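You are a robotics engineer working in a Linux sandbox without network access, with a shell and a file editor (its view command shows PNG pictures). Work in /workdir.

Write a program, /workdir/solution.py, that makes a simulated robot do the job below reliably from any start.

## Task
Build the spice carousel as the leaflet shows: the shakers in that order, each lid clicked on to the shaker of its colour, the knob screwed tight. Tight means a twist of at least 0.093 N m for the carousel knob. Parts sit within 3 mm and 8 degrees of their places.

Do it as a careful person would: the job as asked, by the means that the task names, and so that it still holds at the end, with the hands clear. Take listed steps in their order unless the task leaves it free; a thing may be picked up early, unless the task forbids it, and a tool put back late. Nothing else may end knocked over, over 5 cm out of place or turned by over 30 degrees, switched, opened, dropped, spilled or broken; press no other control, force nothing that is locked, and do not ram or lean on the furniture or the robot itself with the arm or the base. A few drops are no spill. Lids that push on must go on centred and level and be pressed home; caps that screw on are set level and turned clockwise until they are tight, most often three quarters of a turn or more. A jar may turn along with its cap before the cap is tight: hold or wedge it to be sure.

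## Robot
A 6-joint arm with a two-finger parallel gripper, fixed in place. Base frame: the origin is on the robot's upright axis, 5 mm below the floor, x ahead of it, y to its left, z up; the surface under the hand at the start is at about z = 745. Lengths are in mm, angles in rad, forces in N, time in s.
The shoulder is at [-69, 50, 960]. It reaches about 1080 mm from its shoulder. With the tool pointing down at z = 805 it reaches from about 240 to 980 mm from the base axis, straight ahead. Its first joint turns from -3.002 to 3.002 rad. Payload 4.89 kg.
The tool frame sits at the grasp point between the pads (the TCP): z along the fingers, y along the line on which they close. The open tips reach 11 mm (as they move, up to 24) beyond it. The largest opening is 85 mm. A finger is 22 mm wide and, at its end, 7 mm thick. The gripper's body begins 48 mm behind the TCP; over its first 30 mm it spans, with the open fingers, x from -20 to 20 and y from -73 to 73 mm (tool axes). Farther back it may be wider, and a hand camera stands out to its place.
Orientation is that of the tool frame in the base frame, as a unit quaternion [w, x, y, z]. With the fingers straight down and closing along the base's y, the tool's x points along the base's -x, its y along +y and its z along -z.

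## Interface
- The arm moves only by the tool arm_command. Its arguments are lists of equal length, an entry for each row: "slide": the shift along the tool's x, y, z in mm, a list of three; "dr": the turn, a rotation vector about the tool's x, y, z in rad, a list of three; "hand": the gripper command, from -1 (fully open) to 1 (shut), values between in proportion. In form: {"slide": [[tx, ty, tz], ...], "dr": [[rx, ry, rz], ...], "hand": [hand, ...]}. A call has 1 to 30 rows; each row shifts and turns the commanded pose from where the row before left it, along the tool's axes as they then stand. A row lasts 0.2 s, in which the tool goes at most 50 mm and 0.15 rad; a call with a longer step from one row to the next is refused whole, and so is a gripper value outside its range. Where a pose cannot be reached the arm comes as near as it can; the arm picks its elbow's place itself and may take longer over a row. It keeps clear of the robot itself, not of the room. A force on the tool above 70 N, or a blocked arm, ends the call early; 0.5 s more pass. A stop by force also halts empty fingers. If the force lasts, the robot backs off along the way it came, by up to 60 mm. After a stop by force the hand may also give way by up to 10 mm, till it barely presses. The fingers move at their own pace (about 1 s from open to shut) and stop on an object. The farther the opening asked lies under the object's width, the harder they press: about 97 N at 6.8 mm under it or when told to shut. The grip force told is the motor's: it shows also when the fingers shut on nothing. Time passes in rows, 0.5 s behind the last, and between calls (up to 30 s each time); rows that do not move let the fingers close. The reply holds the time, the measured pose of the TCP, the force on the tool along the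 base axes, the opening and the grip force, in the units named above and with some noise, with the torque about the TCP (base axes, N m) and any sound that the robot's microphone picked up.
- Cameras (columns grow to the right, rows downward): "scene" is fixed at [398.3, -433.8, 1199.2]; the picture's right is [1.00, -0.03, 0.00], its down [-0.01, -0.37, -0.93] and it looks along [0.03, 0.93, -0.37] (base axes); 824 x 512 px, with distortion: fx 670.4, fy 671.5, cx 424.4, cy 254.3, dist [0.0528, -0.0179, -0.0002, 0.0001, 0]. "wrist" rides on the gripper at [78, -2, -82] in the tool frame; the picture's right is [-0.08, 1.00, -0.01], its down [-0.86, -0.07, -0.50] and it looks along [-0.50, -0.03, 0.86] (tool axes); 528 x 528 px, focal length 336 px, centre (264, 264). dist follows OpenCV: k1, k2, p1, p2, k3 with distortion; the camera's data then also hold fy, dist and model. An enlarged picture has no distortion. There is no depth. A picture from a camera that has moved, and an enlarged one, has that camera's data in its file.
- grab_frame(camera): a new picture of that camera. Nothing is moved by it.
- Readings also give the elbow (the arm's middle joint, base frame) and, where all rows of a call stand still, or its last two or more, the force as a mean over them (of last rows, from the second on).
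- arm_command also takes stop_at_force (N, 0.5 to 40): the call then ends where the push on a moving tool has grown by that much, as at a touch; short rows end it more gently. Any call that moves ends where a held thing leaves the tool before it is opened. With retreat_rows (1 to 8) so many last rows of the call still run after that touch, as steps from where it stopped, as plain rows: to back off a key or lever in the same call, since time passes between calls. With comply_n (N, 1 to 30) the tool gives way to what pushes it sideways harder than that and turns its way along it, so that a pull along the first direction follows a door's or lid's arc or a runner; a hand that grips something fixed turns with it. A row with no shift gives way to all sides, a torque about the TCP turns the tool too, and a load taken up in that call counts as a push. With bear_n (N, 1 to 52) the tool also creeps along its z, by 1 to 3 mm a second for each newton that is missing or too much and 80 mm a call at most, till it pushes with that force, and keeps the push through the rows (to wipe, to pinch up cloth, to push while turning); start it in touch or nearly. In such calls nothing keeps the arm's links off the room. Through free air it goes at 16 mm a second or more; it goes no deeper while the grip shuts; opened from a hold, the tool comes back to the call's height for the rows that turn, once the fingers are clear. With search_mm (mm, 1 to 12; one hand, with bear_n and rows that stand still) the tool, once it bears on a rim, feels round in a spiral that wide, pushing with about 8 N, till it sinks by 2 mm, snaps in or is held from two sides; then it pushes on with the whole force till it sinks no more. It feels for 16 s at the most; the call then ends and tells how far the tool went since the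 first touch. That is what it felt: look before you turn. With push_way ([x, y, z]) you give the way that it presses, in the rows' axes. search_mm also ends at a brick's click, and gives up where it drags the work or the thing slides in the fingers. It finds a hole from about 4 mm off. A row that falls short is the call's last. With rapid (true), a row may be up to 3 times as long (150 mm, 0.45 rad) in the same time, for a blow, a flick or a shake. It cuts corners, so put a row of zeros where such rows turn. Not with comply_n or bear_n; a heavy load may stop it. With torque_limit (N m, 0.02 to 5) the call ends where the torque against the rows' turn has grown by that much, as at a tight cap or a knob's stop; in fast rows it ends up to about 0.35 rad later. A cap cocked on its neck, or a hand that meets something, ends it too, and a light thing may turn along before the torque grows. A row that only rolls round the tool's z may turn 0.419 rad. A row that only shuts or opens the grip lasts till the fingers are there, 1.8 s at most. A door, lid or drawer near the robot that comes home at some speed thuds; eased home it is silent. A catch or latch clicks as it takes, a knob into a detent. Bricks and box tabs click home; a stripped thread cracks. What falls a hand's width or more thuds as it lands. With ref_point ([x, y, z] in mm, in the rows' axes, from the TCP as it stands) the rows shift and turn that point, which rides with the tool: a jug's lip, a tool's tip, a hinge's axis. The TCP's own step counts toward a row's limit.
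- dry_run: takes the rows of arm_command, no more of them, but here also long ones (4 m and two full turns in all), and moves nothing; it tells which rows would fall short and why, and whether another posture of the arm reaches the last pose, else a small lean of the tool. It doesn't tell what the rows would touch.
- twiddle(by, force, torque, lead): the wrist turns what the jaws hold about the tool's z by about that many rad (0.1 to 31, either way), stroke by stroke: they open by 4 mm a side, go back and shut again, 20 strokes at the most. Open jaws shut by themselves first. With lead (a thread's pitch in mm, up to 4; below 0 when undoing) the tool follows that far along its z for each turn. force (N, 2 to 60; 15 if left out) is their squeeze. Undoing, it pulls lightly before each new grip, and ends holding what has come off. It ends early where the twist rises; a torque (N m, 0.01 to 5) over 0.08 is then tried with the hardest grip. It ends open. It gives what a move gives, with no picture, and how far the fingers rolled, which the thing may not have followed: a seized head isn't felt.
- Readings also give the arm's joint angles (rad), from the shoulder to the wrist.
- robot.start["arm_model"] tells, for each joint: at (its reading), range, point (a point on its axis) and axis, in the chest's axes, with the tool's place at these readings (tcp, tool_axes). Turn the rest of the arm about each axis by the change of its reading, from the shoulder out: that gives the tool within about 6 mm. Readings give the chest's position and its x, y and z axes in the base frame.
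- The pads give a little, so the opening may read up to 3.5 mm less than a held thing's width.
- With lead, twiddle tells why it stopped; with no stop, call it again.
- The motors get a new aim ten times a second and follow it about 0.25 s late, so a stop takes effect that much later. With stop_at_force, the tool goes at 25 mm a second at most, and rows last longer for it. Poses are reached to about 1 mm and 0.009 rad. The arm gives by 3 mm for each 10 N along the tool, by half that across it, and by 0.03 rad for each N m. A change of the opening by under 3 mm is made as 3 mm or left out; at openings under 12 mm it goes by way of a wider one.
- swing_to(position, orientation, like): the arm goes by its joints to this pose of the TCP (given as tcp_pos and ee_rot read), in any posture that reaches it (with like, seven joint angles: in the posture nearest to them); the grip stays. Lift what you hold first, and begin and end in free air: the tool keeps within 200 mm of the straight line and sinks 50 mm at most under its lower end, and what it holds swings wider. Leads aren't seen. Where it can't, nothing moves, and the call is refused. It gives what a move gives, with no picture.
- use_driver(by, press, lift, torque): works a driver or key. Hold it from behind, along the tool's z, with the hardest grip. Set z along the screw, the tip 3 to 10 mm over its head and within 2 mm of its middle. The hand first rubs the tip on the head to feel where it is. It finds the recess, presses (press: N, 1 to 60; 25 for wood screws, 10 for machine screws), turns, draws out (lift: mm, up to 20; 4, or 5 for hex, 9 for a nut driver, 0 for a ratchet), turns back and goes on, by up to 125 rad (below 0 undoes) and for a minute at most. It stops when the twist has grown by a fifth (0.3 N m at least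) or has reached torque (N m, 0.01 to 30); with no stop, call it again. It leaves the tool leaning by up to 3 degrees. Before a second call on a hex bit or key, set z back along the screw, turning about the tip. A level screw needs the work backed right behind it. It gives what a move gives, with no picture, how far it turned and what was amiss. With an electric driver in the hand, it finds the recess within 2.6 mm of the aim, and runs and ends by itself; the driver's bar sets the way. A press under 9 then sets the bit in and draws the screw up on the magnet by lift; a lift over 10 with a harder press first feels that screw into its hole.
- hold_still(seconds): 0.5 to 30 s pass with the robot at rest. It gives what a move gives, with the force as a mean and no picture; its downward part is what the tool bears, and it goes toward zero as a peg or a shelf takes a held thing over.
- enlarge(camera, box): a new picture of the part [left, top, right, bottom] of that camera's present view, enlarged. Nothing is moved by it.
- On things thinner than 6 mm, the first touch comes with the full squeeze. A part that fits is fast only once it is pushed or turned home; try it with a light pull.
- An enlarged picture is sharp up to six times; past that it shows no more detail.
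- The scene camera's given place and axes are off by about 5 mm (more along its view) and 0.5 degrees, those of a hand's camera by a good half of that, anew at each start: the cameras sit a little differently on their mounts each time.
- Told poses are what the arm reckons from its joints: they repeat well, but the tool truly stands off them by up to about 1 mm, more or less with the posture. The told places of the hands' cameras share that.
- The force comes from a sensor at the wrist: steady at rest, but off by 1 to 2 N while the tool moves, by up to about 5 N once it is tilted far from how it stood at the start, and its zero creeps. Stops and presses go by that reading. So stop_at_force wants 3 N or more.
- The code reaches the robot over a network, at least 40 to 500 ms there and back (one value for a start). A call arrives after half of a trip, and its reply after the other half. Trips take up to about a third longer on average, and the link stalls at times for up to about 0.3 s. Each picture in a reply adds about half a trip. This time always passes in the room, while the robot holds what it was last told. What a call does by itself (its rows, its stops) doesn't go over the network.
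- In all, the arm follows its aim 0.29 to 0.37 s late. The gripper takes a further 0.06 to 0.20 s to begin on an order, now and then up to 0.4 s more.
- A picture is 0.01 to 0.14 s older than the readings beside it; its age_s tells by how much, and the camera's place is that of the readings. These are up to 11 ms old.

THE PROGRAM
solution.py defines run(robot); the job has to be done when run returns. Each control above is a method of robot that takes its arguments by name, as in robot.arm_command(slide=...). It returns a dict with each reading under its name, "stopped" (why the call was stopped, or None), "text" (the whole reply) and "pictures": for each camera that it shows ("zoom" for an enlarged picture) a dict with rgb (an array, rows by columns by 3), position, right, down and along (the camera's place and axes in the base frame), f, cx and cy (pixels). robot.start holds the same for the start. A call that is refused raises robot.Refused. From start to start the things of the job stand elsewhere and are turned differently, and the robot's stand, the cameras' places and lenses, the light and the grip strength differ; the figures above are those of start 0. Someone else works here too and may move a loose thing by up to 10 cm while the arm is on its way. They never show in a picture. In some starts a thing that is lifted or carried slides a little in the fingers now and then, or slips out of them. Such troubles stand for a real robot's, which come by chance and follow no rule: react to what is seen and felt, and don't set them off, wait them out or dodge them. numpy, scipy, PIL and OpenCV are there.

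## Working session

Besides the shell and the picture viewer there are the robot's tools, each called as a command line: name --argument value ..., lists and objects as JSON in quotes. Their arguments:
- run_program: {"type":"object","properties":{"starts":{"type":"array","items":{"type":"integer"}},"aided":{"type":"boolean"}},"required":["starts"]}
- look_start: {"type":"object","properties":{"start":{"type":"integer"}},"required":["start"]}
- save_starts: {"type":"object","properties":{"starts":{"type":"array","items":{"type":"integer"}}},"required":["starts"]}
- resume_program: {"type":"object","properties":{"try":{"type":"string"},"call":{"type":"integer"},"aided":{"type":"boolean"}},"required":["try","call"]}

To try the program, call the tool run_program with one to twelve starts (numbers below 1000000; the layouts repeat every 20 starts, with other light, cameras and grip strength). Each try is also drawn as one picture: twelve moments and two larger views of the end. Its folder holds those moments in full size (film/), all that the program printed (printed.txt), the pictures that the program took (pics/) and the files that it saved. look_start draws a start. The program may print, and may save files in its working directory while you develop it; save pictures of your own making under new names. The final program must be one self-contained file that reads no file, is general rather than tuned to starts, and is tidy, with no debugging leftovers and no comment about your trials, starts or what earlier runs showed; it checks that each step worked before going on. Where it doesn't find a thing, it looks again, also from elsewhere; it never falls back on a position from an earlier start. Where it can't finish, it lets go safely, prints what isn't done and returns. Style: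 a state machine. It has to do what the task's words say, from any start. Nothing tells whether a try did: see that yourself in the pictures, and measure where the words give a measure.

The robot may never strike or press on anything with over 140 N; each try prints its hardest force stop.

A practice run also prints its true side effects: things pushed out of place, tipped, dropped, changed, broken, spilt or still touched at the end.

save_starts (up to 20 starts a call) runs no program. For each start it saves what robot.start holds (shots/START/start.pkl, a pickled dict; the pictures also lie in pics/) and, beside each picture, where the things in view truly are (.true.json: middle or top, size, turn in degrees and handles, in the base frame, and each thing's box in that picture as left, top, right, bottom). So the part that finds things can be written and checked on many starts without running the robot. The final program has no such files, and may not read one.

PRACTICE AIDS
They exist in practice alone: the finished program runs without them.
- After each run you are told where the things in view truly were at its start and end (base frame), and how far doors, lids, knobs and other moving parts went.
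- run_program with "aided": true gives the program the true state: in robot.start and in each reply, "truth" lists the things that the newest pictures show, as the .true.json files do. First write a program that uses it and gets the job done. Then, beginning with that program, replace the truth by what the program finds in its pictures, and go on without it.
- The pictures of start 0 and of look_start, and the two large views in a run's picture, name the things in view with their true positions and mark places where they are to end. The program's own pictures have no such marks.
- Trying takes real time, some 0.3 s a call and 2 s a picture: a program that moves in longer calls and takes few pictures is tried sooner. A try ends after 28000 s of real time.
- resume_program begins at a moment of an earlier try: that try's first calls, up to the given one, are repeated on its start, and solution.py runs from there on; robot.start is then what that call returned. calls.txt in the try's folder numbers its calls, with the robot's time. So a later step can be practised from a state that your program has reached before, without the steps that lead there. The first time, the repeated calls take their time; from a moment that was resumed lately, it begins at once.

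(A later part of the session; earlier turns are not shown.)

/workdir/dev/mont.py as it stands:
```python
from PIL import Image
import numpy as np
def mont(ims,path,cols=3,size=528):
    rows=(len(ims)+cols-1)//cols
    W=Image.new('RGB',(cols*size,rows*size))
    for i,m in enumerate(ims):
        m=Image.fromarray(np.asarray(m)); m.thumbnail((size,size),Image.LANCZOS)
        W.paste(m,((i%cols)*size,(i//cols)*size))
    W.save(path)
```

```bash
cd /workdir && cat src/50_job.py src/90_run.py dev/devhead.py
```

```text
# ----------------------------------------------------------- state machine

class State(enum.Enum):
    FIND_FOOT = enum.auto()
    READ_LEAFLET = enum.auto()
    SURVEY = enum.auto()
    LOCATE = enum.auto()
    PICK = enum.auto()
    SET_DOWN = enum.auto()
    CARRY = enum.auto()
    LOWER = enum.auto()
    SCREW = enum.auto()
    PRESS = enum.auto()
    INSPECT = enum.auto()
    RECOVER = enum.auto()
    FINISH = enum.auto()
    DONE = enum.auto()


class Job:
    """Takes the leaflet's steps one by one: locate, pick, carry, fit, inspect."""

    def __init__(self, robot):
        self.arm = Arm(robot)
        self.scene = robot.start["pictures"]["scene"]
        self.world = self.seats = self.place = None
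        self.steps = ["ring", "turntable", "knob"]
        self.setbacks = collections.Counter()

    def run(self):
        state = State.FIND_FOOT
        while state is not State.DONE:
            dbg("STATE", state.name, self.step, self.arm.reply["clock"])
            try:
                state = getattr(self, state.name.lower())()
            except Setback as setback:
                print(f"{state.name} ({self.step}): {setback}")
                dbg("SETBACK", setback)
                self.setbacks[self.step] += 1
                if state is State.FINISH:
                    state = State.DONE
                else:
                    state = State.RECOVER if self.setbacks[self.step] < 3 else State.FINISH
        left = [name for name in self.steps if not self.world or name not in self.world.built]
        print("Not done: " + ", ".join(left) if left else "The carousel is built.")

    @property
    def step(self):
        """The name of the part that is to be fitted next."""
        return next((name for name in self.steps if not self.world or name not in self.world.built), None)

    # ------------------------------------------------------ moving and looking

    def travel(self, goal):
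        self.arm.move_freely(*self.world.route(goal))

    def look(self, point=None, radius=None, subject=None):
        """A view in which the held part, and shakers that stand before the subject, are masked."""
        world, view = self.world, self.arm.look(point, radius)
        if world.held and subject is not world.held:
            view.hide((self.arm.pose @ world.in_hand)(hull_points(*cylinders(world.held)[0]) * (world.scale + 0.06)))
        if subject and subject is not world.held:
            depth = np.linalg.norm(subject.middle(world.scale) - view.camera.p) + subject.shape.radius - 21
            for thing in world.things():
                if thing.kind == "shaker" and thing is not subject and not overlap(thing, subject, world.scale) \
                        and 60 < np.linalg.norm(thing.middle(world.scale) - view.camera.p) < depth:
                    view.hide(thing.pose(hull_points(21.5, 60) * world.scale))
        return view

    def close_views(self, part, yaw=None, count=3):
        """Enlarged views of the part from several sides."""
        middle = part.middle(self.world.scale)
        radius = np.hypot(part.shape.radius, part.shape.height / 2) + 12
        views = []
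        for ahead, aside in ((0.33, -0.36), (0.33, 0.36), (0.15, 0.0))[:count]:
            ahead += 0.001 * radius
            self.travel(self.world.viewpoint(middle, bearing(middle) if yaw is None else yaw, 165 + 1.3 * radius, ahead, aside))
            views.append(self.look(middle, radius, part))
        return views

    def overviews(self, places, height):
        """Whole pictures from above these places (x, y) of the board's frame."""
        world, views = self.world, []
        R = tool_down(bearing(world.frame.R[:, 1]))
        for u, v in places:
            tool = world.within_reach(Pose(world.frame([u, v, height]) - R @ self.arm.mount.p, R))
            if world.clearance(tool, self.arm.width) > 25:
                self.travel(tool)
                views.append(self.look())
        return views

    def colour_of(self, part, views):
        shade = part_tint(part, self.world.scale, views)
        dbg("tint", part.name, None if shade is None else shade - self.world.cast)
        return None if shade is None else COLOURS[int(colour_costs(shade - self.world.cast).argmin())]

    def check_grip(self):
        """Makes sure that the part is still between the fingers."""
        if not -4.5 < self.arm.width - self.world.girth(self.world.held) < 2.5:
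            raise Setback(f"the fingers are {self.arm.width} mm apart, so they don't hold the {self.world.held.name}")

    def measure_hold(self):
        """Measures how the part sits in the hand."""
        self.check_grip()
        world, arm, part = self.world, self.arm, self.world.held
        part.pose = arm.pose @ world.in_hand
        view = self.look(part.middle(world.scale), np.hypot(part.shape.radius, part.shape.height / 2) + 6, part)
        pose, quality = fit_held(part.shape, arm.pose, world.in_hand, world.scale, view)
        dbg("hold", part.name, world.in_hand.p, world.in_hand.axis, "->", pose.p, pose.axis, quality, arm.width, world.girth(part))
        if quality < 0.35:
            raise Setback(f"the {part.name} is not seen in the hand")
        world.in_hand = pose

    def let_go(self):
        """Opens the fingers a little and rises clear of the part."""
        world, arm, part = self.world, self.arm, self.world.held
        part.pose = arm.pose @ world.in_hand
        world.held, world.loose[part.name] = None, part
        arm.grip(world.girth(part) + 10)
        rise = max(world.board + 85 + world.underside(arm.aim.R) - arm.aim.p[2], 45)
        if level_distance(part.pose.p, world.frame.p) < 90:
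            rise = max(world.board + 150 + world.underside(arm.aim.R) - arm.aim.p[2], 30)
        arm.move_freely(arm.aim.moved(10 * UP), world.within_reach(arm.aim.moved(rise * UP)), pace=15.0)

    def tool_for(self, place):
        """The tool's pose that puts the held part on place's axis, rolled as little as may be."""
        part = self.arm.aim @ self.world.in_hand
        return Pose(place.p, align(part.axis, place.axis) @ part.R) @ self.world.in_hand.inverse()

    def height_left(self):
        """How far the held part is above its place."""
        return float((self.arm.pose @ self.world.in_hand).p[2] - self.place.p[2])

    # ------------------------------------------------------------------ states

    def find_foot(self):
        """Looks for the foot, first where the scene camera points, and calibrates the wrist camera on it."""
        arm, scene = self.arm, self.scene
        middle = scene["position"] + scene["along"] * (TABLE_GUESS + 85 - scene["position"][2]) / scene["along"][2]
        height = TABLE_GUESS + 415
        arm.move_freely(Pose(at_height(arm.aim.p, height), arm.aim.R))
        for swing, radius in ((0, 600), (0.2, 520), (0.6, 620), (1.1, 600), (-0.2, 720), (-0.6, 620), (-1.1, 600)):
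            yaws = np.linspace(bearing(arm.aim.p), bearing(middle) + swing, 4)[1:]
            arm.move_freely(*(Pose(radius * heading(yaw) + height * UP, tool_down(yaw)) for yaw in yaws))
            first = arm.look()
            foot, _ = find_foot(first, Pose(arm.pose.p, turn(UP * (yaws[-1] - np.pi / 2))), TABLE_GUESS)
            if foot is None:
                continue
            world = self.world = World(arm, foot, 1.0)
            views, aim = [], foot.p + 40 * UP
            for roll, ahead, aside, lean in ((0, 0.3, 0, 0), (1.5, 0.35, 0.2, 0), (0, 0.35, 0, -0.5),
                                             (-1.5, 0.35, -0.2, 0), (0, 0.3, 0, 0.45)):
                tool = world.within_reach(world.stance(aim, bearing(aim) + roll, 310, ahead, aside, lean))
                if world.clearance(tool, arm.width) > 25:
                    self.travel(tool)
                    views.append(arm.look(aim, 100))
            foot, scale, error, quality = calibrate(views, foot, unit(foot.p - first.camera.p))
            dbg("cal", foot.p, scale * 100, error.p, np.degrees(rotvec_of(error.R)), quality, len(views))
            if quality > 0.35 and len(views) > 3:
                arm.mount_error = error
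                self.world = World(arm, foot, scale)
                return State.READ_LEAFLET
            self.world = None
        raise Setback("the carousel's foot is not found")

    def read_leaflet(self):
        """Finds the board and the leaflet behind it, and reads the order of the shakers."""
        world = self.world
        world.frame, world.bounds = find_board(self.overviews([(-230, -190), (230, -190)], 430), world.frame)
        for shift, distance, lean in ((0, 400, -0.6), (60, 370, -0.5), (-60, 440, -0.7), (120, 420, -0.4)):
            aim = world.frame([0, 225, 120])
            self.travel(world.stance(aim, bearing(world.frame.R[:, 1]), distance, 0.2, 0, lean).moved(shift * world.frame.R[:, 0]))
            view = self.look(aim, 215)
            sheet = find_leaflet(view, world.frame)
            order, self.seats = read_leaflet(view, sheet) if sheet else (None, None)
            if order and self.seats:
                world.sheet = sheet
                self.steps += [f"{colour} {kind}" for kind in ("shaker", "lid") for colour in order]
                return State.SURVEY
        raise Setback("the leaflet can't be read")

    def survey(self):
        """Maps all parts that are still loose, looking again from other places while the next one is missing."""
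        world, views = self.world, []
        wanted = [name for name in self.steps if name not in world.built]
        rounds = (([(-270, -50), (-270, -270), (-50, -270), (170, -270), (390, -270), (390, -50), (170, -50), (-50, -50)], 420),
                  ([(-420, 40), (-420, -180), (-160, -360), (-160, -160), (60, -160), (60, -360), (280, -360),
                    (280, -160), (560, -330), (560, -150), (560, 60), (340, 80)], 370))
        for places, height in rounds:
            views += self.overviews(places, height)
            self.map_parts(views, wanted)
            if self.step in world.loose:
                return State.LOCATE
        raise Setback(f"the {self.step} is not found")

    def map_parts(self, views, wanted):
        world = self.world
        paper = [colour_at(view, world.sheet(disc_points(4, 0) + [x, 20, 0])) for view in views for x in (-190, -10, 112)]
        if any(rgb is not None for rgb in paper):
            world.cast = np.median([tint(rgb) for rgb in paper if rgb is not None], axis=0)
        spots = busy_spots(views, grid(world.frame, (-480, 750), (-400, 330), 3.0), world.board + 15)
        u, v, _ = world.frame.inverse()(np.pad(spots, ((0, 0), (0, 1)))).T
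        sheet = world.frame.inverse()(world.sheet.p)
        spots = spots[(np.hypot(u, v) > 85) & ((np.abs(u - sheet[0]) > 215) | (v < sheet[1]))]
        world.loose = {}
        turntable = find_turntable(views, spots, world.board, world.scale) if "turntable" in wanted else None
        if turntable:
            world.loose["turntable"] = turntable
            spots = spots[np.linalg.norm(spots - turntable.pose.p[:2], axis=1) > 88]
        world.loose.update(find_small_parts(views, spots, (world.board, world.board - BOARD_THICKNESS), world.scale,
                                            world.frame, world.cast, [name for name in wanted if name != "turntable"]))
        dbg("map", "; ".join(f"{n} {p.middle(world.scale).round()} t{np.degrees(p.pose.tilt):.0f} q{p.quality:.2f}" for n, p in world.loose.items()), "MISSING" * (len(wanted) - len(world.loose)))

    def locate(self):
        """Measures the next part from close by."""
        world, part = self.world, self.world.loose.get(self.step)
        if part is None:
            return State.SURVEY
        self.arm.opening = 85.0
        views = self.close_views(part)
        pose, quality = fit_loose(part.kind, part.pose, world.scale, views)
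        dbg("locate", part.name, pose.p, np.degrees(pose.tilt), quality, "moved", pose.p - part.pose.p, "above board", pose.p[2] - world.board)
        if quality < 0.45:
            raise Setback(f"the {part.name} is not where it was seen")
        part.pose = pivoted(pose, 0.8 * part.shape.height, UP) if pose.tilt < 0.05 else pose
        if part.colour and self.colour_of(part, views) != part.colour:
            raise Setback(f"what was taken for the {part.name} has another colour")
        return State.PICK

    def pick(self):
        world, arm, part = self.world, self.arm, self.world.loose[self.step]
        grasp, opening, direct = world.plan_grasp(part)
        dbg("grasp", grasp.p, "slant", np.degrees(angle_between(grasp.axis, -UP)), "roll", world.awkwardness(grasp), opening, direct, world.clearance(grasp, opening, part))
        arm.grip(opening)
        hover = world.hover_over(grasp)
        self.travel(hover)
        view = self.look(part.middle(world.scale), part.shape.radius + 25, part)
        pose, quality = fit_shape(part.shape, part.pose, world.scale, [view], [3, 2, 1, 0.5], (5, 5, 0.1), 1e-3)
        dbg("last look", pose.p - part.pose.p, quality)
        if quality < 0.3 or level_distance(pose.p, part.pose.p) > 3:
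            raise Setback(f"the {part.name} has moved")
        grasp, part.pose = grasp.moved(pose.p - part.pose.p), pose
        if arm.feel(grasp, 6) and np.linalg.norm(arm.pose.p - grasp.p) > 2:
            raise Setback(f"the fingers met something on the way to the {part.name}")
        arm.grip(world.girth(part) - SQUEEZE[part.kind])
        world.held, world.in_hand = world.loose.pop(part.name), arm.pose.inverse() @ part.pose
        self.check_grip()
        arm.move_freely(arm.aim.toward(hover, 0.1), hover, pace=20.0)
        self.measure_hold()
        return State.CARRY if direct else State.SET_DOWN

    def set_down(self):
        """Sets the held part on a free spot of the board, to take it anew from there."""
        world, arm = self.world, self.arm
        self.place = world.plan_rest(world.held, world.in_hand)
        if self.place is None:
            raise Setback("there is no place to set it down")
        self.travel((self.place @ world.in_hand.inverse()).moved(20 * UP))
        self.measure_hold()
        goal = self.tool_for(self.place)
        arm.move_freely(goal.moved(10 * UP), pace=10.0)
        if not arm.feel(goal.moved(-12 * UP), 4):
            raise Setback("the board was not felt")
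        dbg("set down", self.height_left())
        self.let_go()
        return State.LOCATE

    def home_of(self, part):
        """Where the middle of the part's underside ends up; for the knob, where it meets the spindle."""
        world, scale = self.world, self.world.scale
        if part.kind == "shaker":
            seat = SEAT_CIRCLE * heading(self.seats.index(part.colour) * 2 * np.pi / 5) + SEAT_FLOOR * UP
            return world.built["turntable"].pose(seat * scale)
        if part.kind == "lid":
            return world.built[f"{part.colour} shaker"].pose(LID_SEAT * scale * UP)
        height = {"ring": FOOT_TOP, "turntable": FOOT_TOP + SHAPES["ring"].height, "knob": KNOB_SEAT}[part.kind]
        return world.frame.p + height * scale * UP

    def track_turntable(self):
        """Follows the turntable, which spins freely, and what stands on it."""
        world, table = self.world, self.world.built["turntable"]
        middle = table.pose.p + 20 * UP
        self.travel(world.viewpoint(middle, bearing(middle), 290, 0.25, 0.0))
        view = self.look(middle, 95)
        for part in world.built.values():
            if part.kind == "shaker":
                view.hide(part.pose((hull_points(21.5, 50) + 18 * UP) * world.scale))
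        pose, quality = fit_turntable(table.pose, world.scale, [view], play=(0.5, 0.5, 0.1), tilt_play=1e-3)
        spin = rotvec_of(pose.R @ table.pose.R.T)[2]
        dbg("turntable", np.degrees(spin), pose.p - table.pose.p, quality)
        if quality < 0.2:
            raise Setback("the turntable is not seen on the foot")
        shift = Pose(table.pose.p, turn(spin * UP)) @ Pose(-table.pose.p)
        for part in world.built.values():
            part.pose = shift @ part.pose

    def carry(self):
        """Brings the part over its place and lines the two up."""
        world, arm, part = self.world, self.arm, self.world.held
        if part.colour:
            self.track_turntable()
        spins = np.arange(5) * 2 * np.pi / 5 - np.pi / 2 if part.kind == "turntable" else np.arange(48) * np.pi / 24
        places = [Pose(self.home_of(part), world.frame.R @ turn(spin * UP)) for spin in spins]
        self.place = world.plan_placing(part, world.in_hand, places)
        if self.place is None:
            raise Setback(f"the {part.name} can't be put in place as it is held")
        goal = self.place @ world.in_hand.inverse()
        if part.colour:
            base = world.built["turntable" if part.kind == "shaker" else f"{part.colour} shaker"]
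            views = self.close_views(base, bearing(-goal.R[:, 0]), 2)
            pose, quality = fit_shape(base.shape, base.pose, world.scale, views, [2, 1.5, 1, 0.5, 0.5], (2, 2, 1), 0.004)
            dbg("base", base.name, pose.p - base.pose.p, np.degrees(rotvec_of(pose.R @ base.pose.R.T)), quality)
            if quality < 0.2:
                raise Setback(f"the {base.name} is not seen")
            base.pose = pose
            self.place = Pose(self.home_of(part), self.place.R)
        entry = {"shaker": SEAT_RIM - SEAT_FLOOR, "lid": SHAPES["shaker"].height - LID_SEAT}
        top = self.place.p[2] + entry[part.kind] * world.scale if part.colour else world.board + SPINDLE_TOP * world.scale
        above = self.place.moved((top - self.place.p[2]) * UP)
        self.travel((above @ world.in_hand.inverse()).moved(16 * UP))
        self.measure_hold()
        start = self.tool_for(above.moved(4 * UP))
        arm.move_freely(start, pace=6.0)
        arm.settle(start)
        dbg("lined up", arm.pose.p - start.p, arm.force)
        return {"knob": State.SCREW, "lid": State.PRESS}.get(part.kind, State.LOWER)

    def lower(self):
        """Lowers the ring or the turntable down the spindle, or a shaker into its seat."""
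        arm = self.arm
        arm.feel(self.tool_for(self.place.moved(-4 * UP)), 9)
        dbg("lowered", self.height_left(), arm.force)
        if self.height_left() > 2.5:
            raise Setback("it sticks")
        self.let_go()
        return State.INSPECT

    def screw(self):
        arm = self.arm
        arm.feel(self.tool_for(self.place), 5)
        dbg("knob touch", self.height_left(), arm.force)
        for _ in range(6):
            arm.take(arm.call("twiddle", by=12.0, force=15, torque=0.15, lead=1.25))
            arm.resync()
            dbg("twiddled", self.height_left())
            if "twist" in arm.reply["text"]:
                break
        self.let_go()
        return State.INSPECT

    def press(self):
        arm = self.arm
        arm.feel(self.tool_for(self.place.moved(-3 * UP)), 6)
        dbg("lid touch", self.height_left(), arm.force)
        for force in (15, 25, 35, 45, 52):
            arm.rows([arm.aim] * 6, bear_n=force)
            dbg("pressed", force, self.height_left(), arm.force)
            if arm.heard("click"):
                break
        arm.move(arm.pose, pace=3.0)
        dbg("eased", self.height_left(), arm.force)
        self.let_go()
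        return State.INSPECT

    def inspect(self):
        """Looks whether the part that was just fitted sits in its place."""
        world, part = self.world, self.world.loose[self.step]
        self.arm.opening = 85.0
        views = self.close_views(part, count=2)
        pose, quality = fit_shape(part.shape, Pose(self.place.p, self.place.R), world.scale, views, [4, 3, 2, 1.5, 1, 0.5, 0.5], tilt_play=0.05)
        dbg("inspect", part.name, pose.p - self.place.p, np.degrees(pose.tilt), quality)
        part.pose = Pose(pose.p, align(pose.axis, UP) @ pose.R)
        if part.kind == "turntable":
            front = -world.frame.R[:, 1]
            part.pose = max((Pose(pose.p, part.pose.R @ turn(k * 2 * np.pi / 5 * UP)) for k in range(5)),
                            key=lambda p: p.R[:, 0] @ front)
        world.built[part.name] = world.loose.pop(part.name)
        return State.LOCATE if self.step else State.FINISH

    def recover(self):
        world, arm = self.world, self.arm
        if world is None:
            return State.FIND_FOOT
        if world.held:
            return State.DONE
        arm.move(world.within_reach(arm.aim.moved(60 * UP)), pace=15.0)
        return State.SURVEY

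    def finish(self):
        if self.world:
            self.travel(self.world.stance(self.world.frame.p, bearing(self.world.frame.p), 450, 0.5))
        return State.DONE


def run(robot):
    Job(robot).run()


# ---- development wrapper
import pickle, time, traceback
np.set_printoptions(precision=2, suppress=True, linewidth=200)
LOG = []
LINES = []
TRUTH = {}
def dbg(*a):
    LINES.append(f"[{len(LOG)}] " + " ".join(str(np.round(x, 2)) if isinstance(x, (float, np.floating)) else str(x) for x in a))
class Spy:
    def __init__(self, robot):
        self.r = robot; self.start = robot.start; self.Refused = robot.Refused
        for t in robot.start.get("truth") or []: TRUTH[t["name"]] = t
    def __getattr__(self, name):
        def f(**k):
            r = getattr(self.r, name)(**k)
            for t in r.get("truth") or []: TRUTH[t["name"]] = t
            q = dict(r); q["pictures"] = {c: {a: b for a, b in p.items() if a != "rgb"} for c, p in r["pictures"].items()}
            LOG.append((name, k, q))
            known = ("clock", "tcp_pos", "ee_rot", "wrist_force", "mean force", "torque", "gripper_", "joint", "elbow", "chest")
            extra = [l for l in r["text"].split("\n") if not l.startswith(known) and "times; it has" not in l and l.strip()]
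            if extra and name not in ("grab_frame", "enlarge"):
                dbg("   ", name, {a: b for a, b in k.items() if a not in ("slide", "dr", "hand")}, " | ".join(extra).replace("the force on the tool changed by as much as was asked; the commanded pose now lies on the row's line, as far along as the tool got", "touch"), r.get("tcp_pos"), r.get("wrist_force"), r.get("torque"), r.get("gripper_width"))
            return r
        return f
_run = run
def run(robot):
    t = time.time()
    try:
        (globals().get("devrun") or _run)(Spy(robot))
    except Exception:
        dbg(traceback.format_exc()); print("CRASH")
    dbg("real", time.time() - t, "cpu", time.process_time())
    open("dbg.txt", "w").write("\n".join(LINES) + "\n")
    pickle.dump((robot.start, LOG), open("log.pkl", "wb"))
```

```bash
cd /workdir && cat src/20_vision.py
```

```text
# ------------------------------------------------------------------ vision

def sample(image, uv):
    """Bilinear samples of image at pixel places uv (any shape by 2)."""
    grid = np.asarray(uv, np.float32).reshape(len(uv), -1, 2)
    values = cv2.remap(image, grid, None, cv2.INTER_LINEAR, borderMode=cv2.BORDER_REPLICATE)
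    return values.reshape(uv.shape[:-1] + image.shape[2:])


class View:
    """A picture of the wrist camera, with the camera's place and a mask of the hand."""

    def __init__(self, picture, mount_error):
        self.rgb = picture["rgb"]
        axes = np.column_stack([picture["right"], picture["down"], picture["along"]])
        self.told = Pose(picture["position"], Rotation.from_matrix(axes).as_matrix())
        self.camera = self.told @ mount_error
        self.f = picture["f"]
        self.c = np.array([picture["cx"], picture["cy"]]) - 0.5
        self.free = np.zeros(self.rgb.shape[:2], np.uint8)
        self.free[3:-3, 3:-3] = 1
        smooth = cv2.GaussianBlur(self.rgb.astype(np.float32), (0, 0), 0.9)
        tone = np.log(smooth + 0.25 * np.median(smooth) + 5)
        self.tone = tone - 0.55 * tone.mean(axis=2, keepdims=True)

    def project(self, points):
        local = (points - self.camera.p) @ self.camera.R
        return self.c + self.f * local[..., :2] / np.maximum(local[..., 2:], 1.0)

    def shows(self, uv):
        size = np.array(self.free.shape[::-1]) - 1
        at = np.clip(np.round(uv), 0, size).astype(int)
        return self.free[at[..., 1], at[..., 0]] > 0

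    def hide(self, points):
        """Masks what lies behind the convex body with these corners."""
        uv = np.clip(self.project(points), -5000, 5000).astype(np.int32)
        cv2.fillConvexPoly(self.free, cv2.convexHull(uv), 0)

    def pixel_size(self, point):
        return float(np.linalg.norm(point - self.camera.p) / self.f)

    def grain(self):
        """For each pixel, the doubled angle of its edge's normal (cosine, sine), and whether it is unmasked."""
        gx, gy = (cv2.Sobel(self.tone, cv2.CV_32F, i, 1 - i, scale=0.125) for i in (1, 0))
        field = np.dstack([(gx * gx - gy * gy).sum(axis=2), 2 * (gx * gy).sum(axis=2)])
        power = np.linalg.norm(field, axis=2)
        field /= (0.75 * power + 0.25 * cv2.dilate(power, np.ones((5, 5))) + 0.028 ** 2)[..., None]
        return np.dstack([cv2.GaussianBlur(field, (0, 0), 0.6), np.ones_like(power)]) * self.free[..., None]


class EdgeMatch:
    """For each outline point of a shape, the nearest clear edge across it in one view."""

    def __init__(self, view, shape, pose, scale, reach):
        self.pixel = view.pixel_size(pose.p)
        points, tangents, weight = shape.outline(pose, scale, view.camera.p, max(1.2, 2.0 * self.pixel))
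        uv = view.project(points)
        along = unit(view.project(points + 0.1 * tangents) - uv)
        normal = np.column_stack([along[:, 1], -along[:, 0]])
        width = max(reach / self.pixel, 1.2)
        seen = view.shows(uv)
        self.whole = weight.sum()
        self.points, self.normal, self.weight = points[seen], normal[seen], weight[seen]
        self.offset = self.strength = np.zeros(0)
        if not seen.any():
            return
        steps = np.linspace(-1, 1, 2 * int(min(1.5 * width, 40)) + 7) * (1.5 * width + 2)
        line = uv[seen, None] + steps[:, None] * self.normal[:, None]
        across, aside = 0.8 * self.normal[:, None], 1.2 * along[seen, None]
        across = across * max(1.0, steps[1] - steps[0])
        a, b, c, d = (sample(view.tone, line + i * across + j * aside) for i in (1, -1) for j in (1, -1))
        edge = (np.linalg.norm(a + b - c - d, axis=2) - 0.7 * np.linalg.norm(a - b + c - d, axis=2)) / 2
        edge = np.maximum(edge, 0) * view.shows(line)
        left, middle, right = edge[:, :-2], edge[:, 1:-1], edge[:, 2:]
        merit = np.sqrt(middle) * np.exp(-0.5 * (steps[1:-1] / width) ** 2) * (middle >= left) * (middle > right)
        best = (np.arange(len(edge)), merit.argmax(axis=1))
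        bend = np.maximum(2 * middle[best] - left[best] - right[best], 1e-9)
        fine = np.clip(0.5 * (right[best] - left[best]) / bend, -0.5, 0.5)
        self.offset = steps[1:-1][best[1]] + fine * (steps[1] - steps[0])
        self.strength = (merit[best] > 0) * middle[best] ** 2 / (middle[best] ** 2 + 0.04 ** 2)

    def support(self):
        """Summed weight of the points that lie on an edge."""
        tolerance = 0.7 + 0.25 / self.pixel
        return float(np.sum(self.weight * self.strength * np.exp(-0.5 * (self.offset / tolerance) ** 2)))

    def equations(self, view, pose, scale, reach):
        """Weighted rows for a change of [place, turn, scale, camera's place, camera's turn]."""
        local = (self.points - view.camera.p) @ view.camera.R
        depth = local[:, 2:]
        slope = np.column_stack([self.normal, -np.sum(self.normal * local[:, :2] / depth, axis=1)]) * view.f / depth
        pull, arm = slope @ view.camera.R.T, self.points - pose.p
        rows = np.column_stack([pull, np.cross(arm, pull) @ pose.R, np.sum(arm * pull, axis=1) / scale,
                                -slope, np.cross(slope, local)])
        spread = max(0.6 * reach / self.pixel, 0.6)
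        trust = np.sqrt(self.weight * self.strength) / (1 + (self.offset / spread) ** 2) / (3 * spread)
        return rows * trust[:, None], self.offset * trust


def fit_shape(shape, pose, scale, views, reaches, play=(20.0, 20.0, 20.0), tilt_play=0.3, frame=None):
    """Moves pose until the shape's outline lies on the edges of all views.

    reaches are the search widths of the rounds. play (along the axes of frame)
    and tilt_play say how far from the given pose the part is expected to be.
    Returns the pose and the share of the visible outline that lies on edges.
    """
    first = pose
    frame = np.eye(3) if frame is None else frame
    stiff = np.zeros((6, 6))
    stiff[:3, :3] = frame.T / np.array(play)[:, None]
    stiff[3:, 3:] = np.diag([1 / tilt_play, 1 / tilt_play, 1.0 if shape.keyed else 1e3])
    for reach in reaches:
        gone = np.concatenate([pose.p - first.p, rotvec_of(first.R.T @ pose.R)])
        systems = [EdgeMatch(v, shape, pose, scale, reach).equations(v, pose, scale, reach) for v in views]
        rows = np.vstack([s[0][:, :6] for s in systems] + [stiff])
        step = np.linalg.lstsq(rows, np.concatenate([s[1] for s in systems] + [-stiff @ gone]), rcond=None)[0]
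        pose = Pose(pose.p + step[:3], pose.R @ turn(step[3:]))
    return pose, fit_quality(shape, pose, scale, views)


def fit_quality(shape, pose, scale, views):
    matches = [EdgeMatch(view, shape, pose, scale, 0.5) for view in views]
    visible = sum(m.weight.sum() for m in matches)
    least = 0.4 * min(len(views), 3) * np.mean([m.whole for m in matches])
    return sum(m.support() for m in matches) / max(visible, least, 1e-6)


def sweep(shape, attitude, scale, views, spots):
    """How well edges run along the outline of the shape, posed as attitude and moved to each spot (x, y)."""
    scores = np.zeros(len(spots))
    _, tiles = np.unique(np.floor(spots / 60), axis=0, return_inverse=True)
    for members in ndimage.value_indices(tiles.ravel()).values():
        shifts = np.pad(spots[members], ((0, 0), (0, 1)))
        centre = shifts.mean(axis=0)
        pose, total, visible = attitude.moved(centre), 0.0, 0.0
        for view in views:
            near = view.project(pose.p + (shape.radius + 30) * np.vstack([np.eye(3), -np.eye(3)]))
            if not view.shows(near).any():
                continue
            points, tangents, weight = shape.outline(pose, scale, view.camera.p, 3.5)
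            along = unit(view.project(points + 0.1 * tangents) - view.project(points))
            weight = weight / weight.sum()
            template = -weight[:, None] * np.column_stack([along[:, 0] ** 2 - along[:, 1] ** 2, 2 * along.prod(axis=1)])
            grain = sample(view.grain, view.project(points + (shifts - centre)[:, None]))
            total = total + np.einsum("spk,pk->s", grain[..., :2], template)
            visible = visible + grain[..., 2] @ weight
        scores[members] = total / np.maximum(visible, 0.75 * min(len(views), 2))
    return scores


def best_spots(spots, scores, apart, most, least=0.0):
    """Indices of the highest scores that lie at least apart from each other."""
    scores, chosen = scores.copy(), []
    while len(chosen) < most and len(scores) and scores.max() > least:
        chosen.append(int(scores.argmax()))
        scores[np.linalg.norm(spots - spots[chosen[-1]], axis=1) < apart] = -np.inf
    return chosen


def grid(frame, across, along, step):
    """Spots (x, y) that cover a rectangle of frame's plane."""
    u, v = np.meshgrid(np.arange(*across, step), np.arange(*along, step))
    return frame(np.column_stack([u.ravel(), v.ravel(), np.zeros(u.size)]))[:, :2]


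def disc_points(radius, height, inner=0.0):
    """Points spread evenly over a disc or annulus."""
    k = np.arange(60)
    r = np.sqrt(inner ** 2 + (radius ** 2 - inner ** 2) * (k + 0.5) / len(k))
    return np.column_stack([r * np.cos(2.4 * k), r * np.sin(2.4 * k), np.full(len(k), height)])


def colour_at(view, points):
    """The median colour at those of the points that the view shows; None if it shows too few."""
    uv = view.project(points)
    uv = uv[view.shows(uv)]
    return np.median(sample(view.rgb, uv), axis=0) if len(uv) > 0.4 * len(points) else None


def tint(rgb):
    """Red and blue against green, on a scale that does not depend on brightness."""
    red, green, blue = np.log(np.asarray(rgb, float).T + 7)
    return np.array([red - green, blue - green]).T


def find_foot(view, frame, height):
    """The pale, colourless disc in one overview, with its quality; its height is only as good as the scale."""
    shape, spots, found = Shape(77.6, FOOT_TOP, [FOOT_DISC]), grid(frame, (-400, 400), (-200, 400), 4.0), []
    for z in height + np.array([-30, 0, 30]):
        for i in best_spots(spots, sweep(shape, Pose([0, 0, z]), 0.97, [view], spots), 40, 3, 0.1):
            pose, quality = fit_shape(shape, Pose([*spots[i], z]), 0.97, [view], [5, 4, 3, 2, 2], (20, 20, 40), 1e-3)
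            face = colour_at(view, pose(disc_points(65, FOOT_TOP)))
            around = colour_at(view, pose(disc_points(110, 0, inner=90)))
            if quality > 0.3 and face is not None and around is not None and np.diff(tint(face) - tint(around)) > 0.15:
                found.append((pose, quality))
    return max(found, key=lambda f: f[1], default=(None, 0.0))


def calibrate(views, foot, ray):
    """Fits the foot's place, the kit's scale and the wrist camera's mounting error to views from all round.

    The foot is known to lie near the given pose, but less well along ray.
    """
    shape, scale, error = SHAPES["foot"], 0.97, Pose([0, 0, 0])
    foot = max((fit_shape(shape, foot.moved(d * ray), scale, views, [8, 6, 4, 3, 2], tilt_play=1e-3)
                for d in range(-48, 49, 12)), key=lambda fit: fit[1])[0]
    free = [0, 1, 2, 6, 7, 8, 9, 10, 11, 12]
    stiff = np.diag([1e-3] * 3 + [10.0] + [0.3] * 3 + [200.0] * 3)
    for reach in (8, 6, 5, 4, 3, 3, 2, 2, 1.5, 1.5, 1, 1, 1, 0.7, 0.7, 0.5, 0.5, 0.5):
        gone = np.concatenate([np.zeros(3), [scale - 0.97], error.p, rotvec_of(error.R)])
        systems = [EdgeMatch(v, shape, foot, scale, reach).equations(v, foot, scale, reach) for v in views]
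        rows = np.vstack([s[0][:, free] for s in systems] + [stiff])
        step = np.linalg.lstsq(rows, np.concatenate([s[1] for s in systems] + [-stiff @ gone]), rcond=None)[0]
        foot, scale, error = foot.moved(step[:3]), scale + step[3], error @ Pose(step[4:7], turn(step[7:]))
        for view in views:
            view.camera = view.told @ error
    return foot, scale, error, min(fit_quality(shape, foot, scale, [view]) for view in views)


def edge_strength(views, lines, across):
    """The mean step in tone across each of these lines of points, toward across, over all views."""
    total, count = 0.0, 1e-6
    for view in views:
        uv = view.project(lines)
        step = sample(view.tone, view.project(lines + across)) - sample(view.tone, view.project(lines - across))
        seen = view.shows(uv)
        total = total + (np.clip(step, -0.25, 0.25) * seen[..., None]).sum(axis=1)
        count = count + seen.sum(axis=1)
    return np.linalg.norm(total, axis=1) / count


def find_board(views, foot):
    """The board's frame (at the foot, y away from the robot) and its bounds (left, right, front, back)."""
    def edge(frame, side, distances, half_length):
        out = frame.R @ side
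        lines = frame.p + distances[:, None, None] * out + np.linspace(-1, 1, 90)[:, None] * half_length * np.cross(UP, out)
        strength = edge_strength(views, lines, 2.0 * out)
        return strength.max(), distances[strength.argmax()]

    short, long = np.arange(100.0, 220.0), np.arange(260.0, 420.0)
    frames = [Pose(foot.p, turn(UP * (bearing(foot.p) - np.pi / 2 + a))) for a in np.arange(-0.45, 0.45, 0.008)]
    frame = max(frames, key=lambda f: edge(f, [0, -1, 0], short[::2], 280)[0] + edge(f, [0, 1, 0], short[::2], 280)[0])
    return frame, np.array([-edge(frame, [-1, 0, 0], long, 120)[1], edge(frame, [1, 0, 0], long, 120)[1],
                            -edge(frame, [0, -1, 0], short, 280)[1], edge(frame, [0, 1, 0], short[:48], 320)[1]])
```

```bash
cd /workdir && cat src/22_find.py dev/lib.py
```

```text
def colour_costs(shade):
    """How unlike each of COLOURS a tint is, once the light's own tint is taken out."""
    pure = np.array([(1.2, -0.1), (-0.5, -0.65), (0.22, -1.25), (0.05, -0.05), (-0.4, 0.55)])
    depth = np.clip(pure @ shade / np.sum(pure ** 2, axis=1), 0.55, 2.0)
    return np.linalg.norm(shade - depth[:, None] * pure, axis=1) / np.maximum(depth * np.linalg.norm(pure, axis=1), 1)


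def name_colours(shades):
    """Gives each of five tints a colour of its own; None if one of them is unclear."""
    costs = np.array([colour_costs(shade) for shade in shades])
    rows, columns = linear_sum_assignment(costs)
    return [COLOURS[c] for c in columns] if costs[rows, columns].max() < 0.5 else None


def find_leaflet(view, frame):
    """The leaflet's frame (middle of its lower edge, y up the sheet), from its ruled lines."""
    share = np.linspace(0.03, 0.97, 24)
    ruling = np.array([(x, 7.5 + 262 * s, 0) for x in (-201.5, -101.5, 0, 101.5, 201.5) for s in share]
                      + [(403 * s - 201.5, y, 0) for y in (7.5, 94.5, 182.2, 269.7) for s in share])
    grey = np.log(cv2.GaussianBlur(view.rgb.astype(np.float32).mean(axis=2), (0, 0), 0.7) + 10)
    ink = np.minimum(cv2.morphologyEx(grey, cv2.MORPH_BLACKHAT, np.ones((5, 5))), 0.15) * view.free
    ink = cv2.GaussianBlur(ink, (0, 0), 1.3) - cv2.GaussianBlur(ink, (0, 0), 4.5)

    def sheet(u, v, yaw, lean=30.0, z=-3.0):
        return frame @ Pose([u, v, z], turn(UP * np.radians(yaw)) @ turn([np.radians(90 - lean), 0, 0]))

    def misfit(numbers):
        return -sample(ink, view.project(sheet(*numbers)(ruling))).mean()

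    guesses = []
    offsets = np.arange(-80, 81, 2.0)
    for v, yaw in itertools.product(np.arange(120, 200, 2.5), np.arange(-9, 9.1, 1.0)):
        lines = sheet(0, v, yaw)(ruling) + offsets[:, None, None] * frame.R[:, 0]
        scores = sample(ink, view.project(lines)).mean(axis=1)
        guesses.append((scores.max(), offsets[scores.argmax()], v, yaw))
    fits = []
    for guess in sorted(guesses)[-4:]:
        first = np.array([*guess[1:], 30.0, -3.0])
        fits.append(minimize(misfit, first, method="Nelder-Mead",
                             options={"initial_simplex": first + np.eye(6, 5), "xatol": 0.05}))
    best = min(fits, key=lambda fit: fit.fun)
    dbg("leaflet", best.x, -best.fun * 100)
    return sheet(*best.x) if best.fun < -0.012 else None


def read_leaflet(view, sheet):
    """The colours in the order of steps 5 to 9, and those of the seats, anticlockwise from the front one."""
    def colours(places, radius):
        found = [colour_at(view, sheet(disc_points(radius, 0) + [x, y, 0])) for x, y in places]
        return None if any(rgb is None for rgb in found) else tint(found)

    paper = colours([(110, 280), (160, 280), (110, 15), (193, 15)], 3)
    steps = colours([(-112, 170.5), (-11, 170.5), (90, 170.5), (191.3, 170.3), (-112, 82)], 2.3)
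    seats = colours([(151.3, 45) + 23 * heading(k * 2 * np.pi / 5 - np.pi / 2)[:2] for k in range(5)], 5)
    if paper is None or steps is None or seats is None:
        return None, None
    dbg("leaflet tints", (steps - np.median(paper, axis=0)).round(1).tolist(), (seats - np.median(paper, axis=0)).round(1).tolist())
    return name_colours(steps - np.median(paper, axis=0)), name_colours(seats - np.median(paper, axis=0))


def part_tint(part, scale, views):
    """The tint of a shaker's label, or of another part's upper face, in the views with the least glare."""
    tints = []
    for view in views:
        eye = part.pose.inverse()(view.camera.p)
        sideways = np.hypot(eye[0], eye[1]) / np.linalg.norm(eye)
        if part.kind == "shaker" and sideways < 0.25:
            continue
        if part.kind == "shaker" or sideways > 0.9:
            low, high = (21, 42) if part.kind == "shaker" else (0.2 * part.shape.height, 0.6 * part.shape.height)
            points = np.array([part.shape.radius * heading(bearing(eye) + a) + h * UP
                               for a in np.linspace(-0.8, 0.8, 9) for h in np.linspace(low, high, 8)])
        else:
            points = disc_points(0.8 * part.shape.radius, part.shape.height * (eye[2] > 0), 0.45 * part.shape.radius)
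        rgb = colour_at(view, part.pose(points * scale))
        if rgb is not None:
            tints.append(tint(rgb))
    if not tints:
        return None
    return np.median(tints, axis=0)


def busy_spots(views, spots, z):
    """Those of the spots that have sharp edges near them at about height z."""
    total, count = 0.0, 1e-6
    points = np.column_stack([spots, np.full(len(spots), z)])
    for view in views:
        blur = 16 * view.f / (view.camera.p[2] - z)
        field = view.grain[..., :2]
        strong = field * (np.linalg.norm(field, axis=2, keepdims=True) > 0.4)
        mixed = (cv2.GaussianBlur(np.linalg.norm(strong, axis=2), (0, 0), blur)
                 - np.linalg.norm(cv2.GaussianBlur(strong, (0, 0), blur), axis=2))
        uv = view.project(points)
        seen = view.shows(uv)
        total, count = total + ndimage.map_coordinates(mixed, uv.T[::-1], order=0) * seen, count + seen
    return spots[total / count > 0.03]


def find_turntable(views, spots, z, scale):
    round_parts = Shape(85.66, 65.5, [PLATE, HUB])
    scores = sweep(round_parts, Pose([0, 0, z]), scale, views, spots)
    fits = [fit_turntable(Pose([*spots[i], z]), scale, views) for i in best_spots(spots, scores, 25, 4, 0.08)]
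    pose, quality = max(fits, key=lambda fit: fit[1], default=(None, 0.0))
    return Part("turntable", pose, quality) if quality > 0.3 else None


def fit_turntable(pose, scale, views, **freedom):
    """Like fit_shape, but the seats may stand at any angle."""
    shape = SHAPES["turntable"]
    spun = [Pose(pose.p, pose.R @ turn(UP * a)) for a in np.arange(-0.5, 0.5, 1 / 24) * 2 * np.pi / 5]
    pose = max(spun, key=lambda p: fit_shape(shape, p, scale, views, [2.0], **freedom)[1])
    return fit_shape(shape, pose, scale, views, [3, 2, 2, 1.5, 1, 1, 0.5, 0.5], **freedom)


def fit_loose(kind, pose, scale, views):
    """Fits a loose part that may lean on the board's edge or, if a lying shaker, point either way."""
    shape = SHAPES[kind]
    if kind == "turntable":
        return fit_turntable(pose, scale, views)
    reaches = [4, 3, 2, 2, 1.5, 1, 1, 0.5, 0.5]
    fits = [fit_shape(shape, pose, scale, views, reaches)]
    if kind == "shaker" and fits[0][0].tilt > 0.8:
        fits.append(fit_shape(shape, pivoted(fits[0][0], 31.9 * scale, -fits[0][0].axis), scale, views, reaches[4:]))
        return max(fits, key=lambda fit: fit_quality(SHAKER_ENDS, fit[0], scale, views))
    if fits[0][1] < 0.72 and kind != "shaker":
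        for side in np.vstack([pose.R.T[:2], -pose.R.T[:2]]):
            leaning = pivoted(pose, 0.7 * shape.height * scale, unit(pose.axis + 0.3 * side))
            fits.append(fit_shape(shape, leaning, scale, views, reaches))
    return max(fits, key=lambda fit: fit[1])


def sightings(views, spots, levels, scale, frame, lies):
    """Parts whose outlines fit the views; lies lists the kinds, each with the tilt that it may rest at."""
    found = []
    for kind, tilt in lies:
        shape = FILLED_SHAKER if kind == "shaker" else SHAPES[kind]
        half = 0.5 * shape.height * scale
        lying = 1 < tilt < 2
        attitudes = []
        for level, a in itertools.product(levels, np.arange(0, 2 * np.pi, 2 * np.pi / 13) if lying else [0.0]):
            R = frame.R @ turn(UP * a) @ turn([0, tilt, 0])
            attitudes.append(Pose((level + (shape.radius * scale if lying else half)) * UP - half * R[:, 2], R))
        scores = np.array([sweep(shape, attitude, scale, views, spots) for attitude in attitudes])
        for i in best_spots(spots, scores.max(axis=0), 25, 16, 0.14):
            pose = attitudes[scores[:, i].argmax()].moved([*spots[i], 0])
            near = [view for view in views if view.shows(view.project(pose.p))]
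            if near:
                found.append(Part(kind, *fit_loose(kind, pose, scale, near)))
    return found


def has_bore(part, scale, views):
    """Tells the ring from a lid by the hole in its middle."""
    pose = part.pose.moved((part.shape.height - SHAPES["ring"].height) * scale * part.pose.axis)
    return fit_shape(Shape(7.0, 9.8, [RING_BORE]), pose, scale, views, [1.5, 1], (1, 1, 1), 1e-3)[1] > 0.3


def overlap(a, b, scale):
    return np.linalg.norm((a.middle(scale) - b.middle(scale)) * [1, 1, 0.4]) < 0.9 * (a.shape.radius + b.shape.radius)


def find_small_parts(views, spots, levels, scale, frame, cast, wanted):
    """The wanted parts (by name) that the views show. Rarer ways to lie are tried while some are missing."""
    stages = ([("ring", 0), ("lid", 0), ("knob", 0), ("shaker", 0)], [("shaker", np.pi / 2)],
              [("knob", np.pi / 2), ("lid", np.pi / 2), ("ring", np.pi / 2), ("shaker", np.pi)])
    seen, parts = [], {}
    for stage in stages:
        doubtful = {name.split()[-1] for name in wanted if name not in parts or parts[name].quality < 0.52}
        for part in parts.values():
            if part.quality >= 0.52:
                spots = spots[np.linalg.norm(spots - part.middle(scale)[:2], axis=1) > part.shape.radius + 12]
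        lies = [lie for lie in stage if lie[0] in doubtful]
        for part in sightings(views, spots, levels, scale, frame, lies) if len(spots) else []:
            near = [view for view in views if view.shows(view.project(part.middle(scale)))]
            if part.quality < 0.36 or not near:
                continue
            if part.kind in ("ring", "lid") and part.pose.tilt < 1 and has_bore(part, scale, near) != (part.kind == "ring"):
                part.quality -= 0.2
            shade = part_tint(part, scale, near)
            if shade is not None:
                seen.append((part, colour_costs(shade - cast)))
        kept = []
        for part, costs in sorted(seen, key=lambda sight: -sight[0].quality):
            if not any(overlap(part, other, scale) for other, _ in kept):
                kept.append((part, costs))
        merit = np.zeros((len(wanted), len(kept)))
        for (i, name), (j, (part, costs)) in itertools.product(enumerate(wanted), enumerate(kept)):
            *colour, kind = name.split()
            if kind == part.kind:
                cost = costs[COLOURS.index(colour[0])] if colour else 0.0
                merit[i, j] = max(part.quality - 0.3 - 0.6 * max(cost - 0.1, 0), 0)
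        parts = {}
        for i, j in zip(*linear_sum_assignment(-merit)):
            if merit[i, j] > 0:
                *colour, kind = wanted[i].split()
                parts[wanted[i]] = Part(kind, kept[j][0].pose, kept[j][0].quality, *colour)
    return parts


def fit_held(shape, tool, in_hand, scale, view):
    """The pose of a part between the pads, in the tool frame. It may have slid or pivoted since in_hand."""
    def fit(guess, play, tilt_play, reaches):
        pose, quality = fit_shape(shape, tool @ guess, scale, [view], reaches, (play, 1.0, play), tilt_play, tool.R)
        return tool.inverse() @ pose, quality

    centred = pivoted(in_hand, 0.5 * shape.height, unit(in_hand.axis * [1, 0, 1]))
    centred = Pose(centred.p * [1, 0, 1], centred.R)
    kept = fit(centred, 0.5, 0.004, [1.5, 1, 0.7, 0.5, 0.3])
    free = fit(centred, 10.0, 0.2, [4, 3, 2, 2, 1.5, 1, 1, 0.7, 0.5, 0.3])
    dbg("   held kept", kept[0].p, kept[0].axis * 57.3, kept[1], "free", free[0].p, free[0].axis * 57.3, free[1])
    if max(kept[1], free[1]) < 0.55:
        down = -tool.R[2]
        guesses = [pivoted(centred, 0.5 * shape.height, turn([0, a, 0]) @ centred.axis).moved(d * down)
                   for d in (0, 5, 10, 16) for a in (-0.3, 0, 0.3)]
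        free = max([free] + [fit(g, 10.0, 0.2, [4, 3, 2, 2, 1.5, 1, 1, 0.7, 0.5, 0.3]) for g in guesses], key=lambda f: f[1])
    return free if free[1] > kept[1] + 0.06 else kept


import pickle,sys,glob,json,time,os
exec(''.join(open(f).read() for f in sorted(glob.glob('/workdir/src/*.py'))))
sys.path.insert(0,'/workdir/dev')
from mont import mont
from PIL import Image
np.set_printoptions(precision=2,suppress=True,linewidth=200)
def dbg(*a): print(*[np.round(x,2) if isinstance(x,(float,np.floating)) else x for x in a])
def draw(v,shape,pose,scale,im=None,col=(0,255,255)):
    im=v.rgb.copy() if im is None else im
    P,T,w=shape.outline(pose,scale,v.camera.p,max(1.2,4*v.pixel_size(pose.p)))
    for u in v.project(P): cv2.circle(im,(int(u[0]*16),int(u[1]*16)),10,col,-1,cv2.LINE_AA,4)
    return im
def masked(v):
    im=v.rgb.copy(); c,_=cv2.findContours(v.free,cv2.RETR_LIST,cv2.CHAIN_APPROX_NONE); cv2.drawContours(im,c,-1,(255,0,255),1); return im
def rundir(n): a,b=str(n).split('_'); return f'/workdir/runs/{int(a):03d}_start{b}'
def load(n):
    d=rundir(n); start,L=pickle.load(open(d+'/log.pkl','rb'))
    files=[f for f in sorted(glob.glob(d+'/pics/*.png'),key=lambda f:int(os.path.basename(f).split('_')[0])) if not os.path.basename(f).startswith('000')]
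    k=0
    for name,a,r in L:
        for c,p in r['pictures'].items():
            p['file']=files[k] if k<len(files) else None; k+=1
    return start,L
def truth(start,L,upto=None):
    T={t['name']:t for t in start.get('truth') or []}
    for n,a,r in L[:upto]:
        for t in r.get('truth') or []: T[t['name']]=t
    return T
def view(start,L,i,err=None):
    err=err or Pose([0,0,0]); p=dict(list(L[i][2]['pictures'].values())[0]); p['rgb']=np.array(Image.open(p['file']).convert('RGB'))
    w=[start['gripper_width']]+[r['gripper_width'] for n,a,r in L[:i] if 'gripper_width' in r]
    q=start['ee_rot']; m=Pose(start['tcp_pos'],Rotation.from_quat(q[1:]+q[:1]).as_matrix()).inverse()@View(start['pictures']['wrist'],Pose([0,0,0])).told
    v=View(p,err); v.tool=v.told@m.inverse()
    for b in hand_boxes(w[-1])[:7]: v.hide(v.tool(box_corners(b,1.0)))
    return v
def pics(L): return [i for i,l in enumerate(L) if l[2]['pictures']]
```

```bash
cd /workdir && ls runs/008_start19; grep -n -i -A3 'knob' runs/008_start19/dbg.txt | cut -c1-330 | head -60; tail -22 runs/008_start19/dbg.txt | cut -c1-300
```

```text
calls.txt
dbg.txt
film
film.png
log.pkl
pics
printed.txt
solution.py
7:[35] map turntable [648. 229. 782.] t0 q0.52; ring [493. -38. 753.] t10 q0.66; knob [494. 137. 761.] t5 q0.72; red shaker [ 570. -298.  782.] t1 q0.64; green shaker [ 535. -217.  782.] t1 q0.58; yellow shaker [ 751. -328.  784.] t1 q0.59; black shaker [ 528. -125.  782.] t1 q0.68; blue shaker [ 716. -220.  782.] t0 q0.60; red 
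8-[35] STATE LOCATE ring 51.9
9-[41] locate ring [492.58 -37.76 749.33] 0.72 0.83 moved [0.41 0.04 0.57] above board -1.17
10-[41] STATE PICK ring 73.2
--
39:[87] STATE LOCATE knob 145.6
40:[93] locate knob [493.32 136.44 749.97] 0.48 0.68 moved [-1.44 -0.83  2.58] above board -0.54
41:[93] STATE PICK knob 152.4
42-[93] grasp [493.13 136.43 775.1 ] slant 0.0 roll 0.06 46.86 True 36.05
43-[96] last look [-0.04 -0.15 -0.  ] 0.77
44-[100]    held kept [-0.17 -0.06 26.01] [  0.35  -0.   -57.3 ] 0.85 free [-0.39 -0.05 26.14] [  1.03  -0.03 -57.29] 0.86
45:[100] hold knob [-0.17 -0.58 25.83] [ 0.01  0.   -1.  ] -> [-0.17 -0.06 26.01] [ 0.01 -0.   -1.  ] 0.85 30.8 30.86
46:[100] STATE CARRY knob 163.6
47-[102]    held kept [-0.17 -0.04 26.01] [  0.37  -0.   -57.3 ] 0.76 free [-0.23 -0.03 26.  ] [  0.69  -0.06 -57.3 ] 0.76
48:[102] hold knob [-0.17 -0.06 26.01] [ 0.01 -0.   -1.  ] -> [-0.17 -0.04 26.01] [ 0.01 -0.   -1.  ] 0.76 30.8 30.86
49-[105] lined up [ 0.03  0.21 -0.49] [-0.3  0.2  0. ]
50:[105] STATE SCREW knob 170.1
51-[106]     arm_command {'stop_at_force': 5} stopped in row 4: touch [642.7, -39.9, 886.0] [-0.7, -0.2, 0.9] [0.04, -0.1, 0.0] 30.8
52:[106] knob touch 8.54 [-0.7 -0.2  0.9]
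53-[107]     twiddle {'by': 12.0, 'force': 15, 'torque': 0.15, 'lead': 1.25} fingers rolled: 12.008 | strokes: 5 [642.1, -39.5, 885.1] [0.1, -0.2, 0.0] [0.02, -0.01, -0.02] 45.2
54-[107] twiddled 7.64
55-[108]     twiddle {'by': 12.0, 'force': 15, 'torque': 0.15, 'lead': 1.25} fingers rolled: 12.008 | strokes: 5 [641.9, -39.5, 883.9] [-0.1, 0.0, -0.3] [-0.01, -0.04, -0.02] 45.2
--
59:[111] STATE INSPECT knob 320.2
60:[115] inspect knob [0.11 1.   1.67] 0.63 0.6
61-[115] STATE LOCATE red shaker 324.0
62-[121] locate red shaker [ 568.72 -298.4   749.58] 0.4 0.69 moved [-1.08 -0.09 -0.21] above board -0.93
63-[121] tint red shaker [1.55 0.38]
[271] locate red lid [ 480.1  -264.3   748.44] 2.03 0.72 moved [-2.1  -0.28  1.28] above board -2.07
[271] tint red lid [1.46 0.15]
[271] STATE PICK red lid 528.3
[271] SETBACK there is no room to grasp the red lid
[271] STATE RECOVER red lid 528.3
[272] STATE SURVEY red lid 533.7
[288] map red lid [ 481. -264.  754.] t13 q0.68; green lid [ 743. -380.  757.] t9 q0.68; yellow lid [474. 241. 757.] t6 q0.73; black lid [458.  31. 752.] t17 q0.71; blue lid [ 506. -399.  749.] t7 q0.76 
[288] STATE LOCATE red lid 554.1
[294] locate red lid [ 480.01 -264.26  748.41] 2.02 0.73 moved [-2.24 -0.59  1.01] above board -2.1
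[294] tint red lid [1.46 0.14]
[294] STATE PICK red lid 563.6
[294] SETBACK there is no room to grasp the red lid
[294] STATE RECOVER red lid 563.6
[295] STATE SURVEY red lid 568.7
[311] map red lid [ 481. -264.  755.] t6 q0.68; green lid [ 744. -381.  756.] t10 q0.68; yellow lid [474. 241. 757.] t11 q0.71; black lid [458.  31. 753.] t17 q0.73; blue lid [ 507. -400.  749.] t5 q0.73 
[311] STATE LOCATE red lid 589.0
[317] locate red lid [ 480.15 -264.27  748.18] 2.15 0.71 moved [-1.22 -0.43  0.68] above board -2.32
[317] tint red lid [1.44 0.13]
[317] STATE PICK red lid 598.7
[317] SETBACK there is no room to grasp the red lid
[317] STATE FINISH red lid 598.7
[318] real 670.22 cpu 41.38
```

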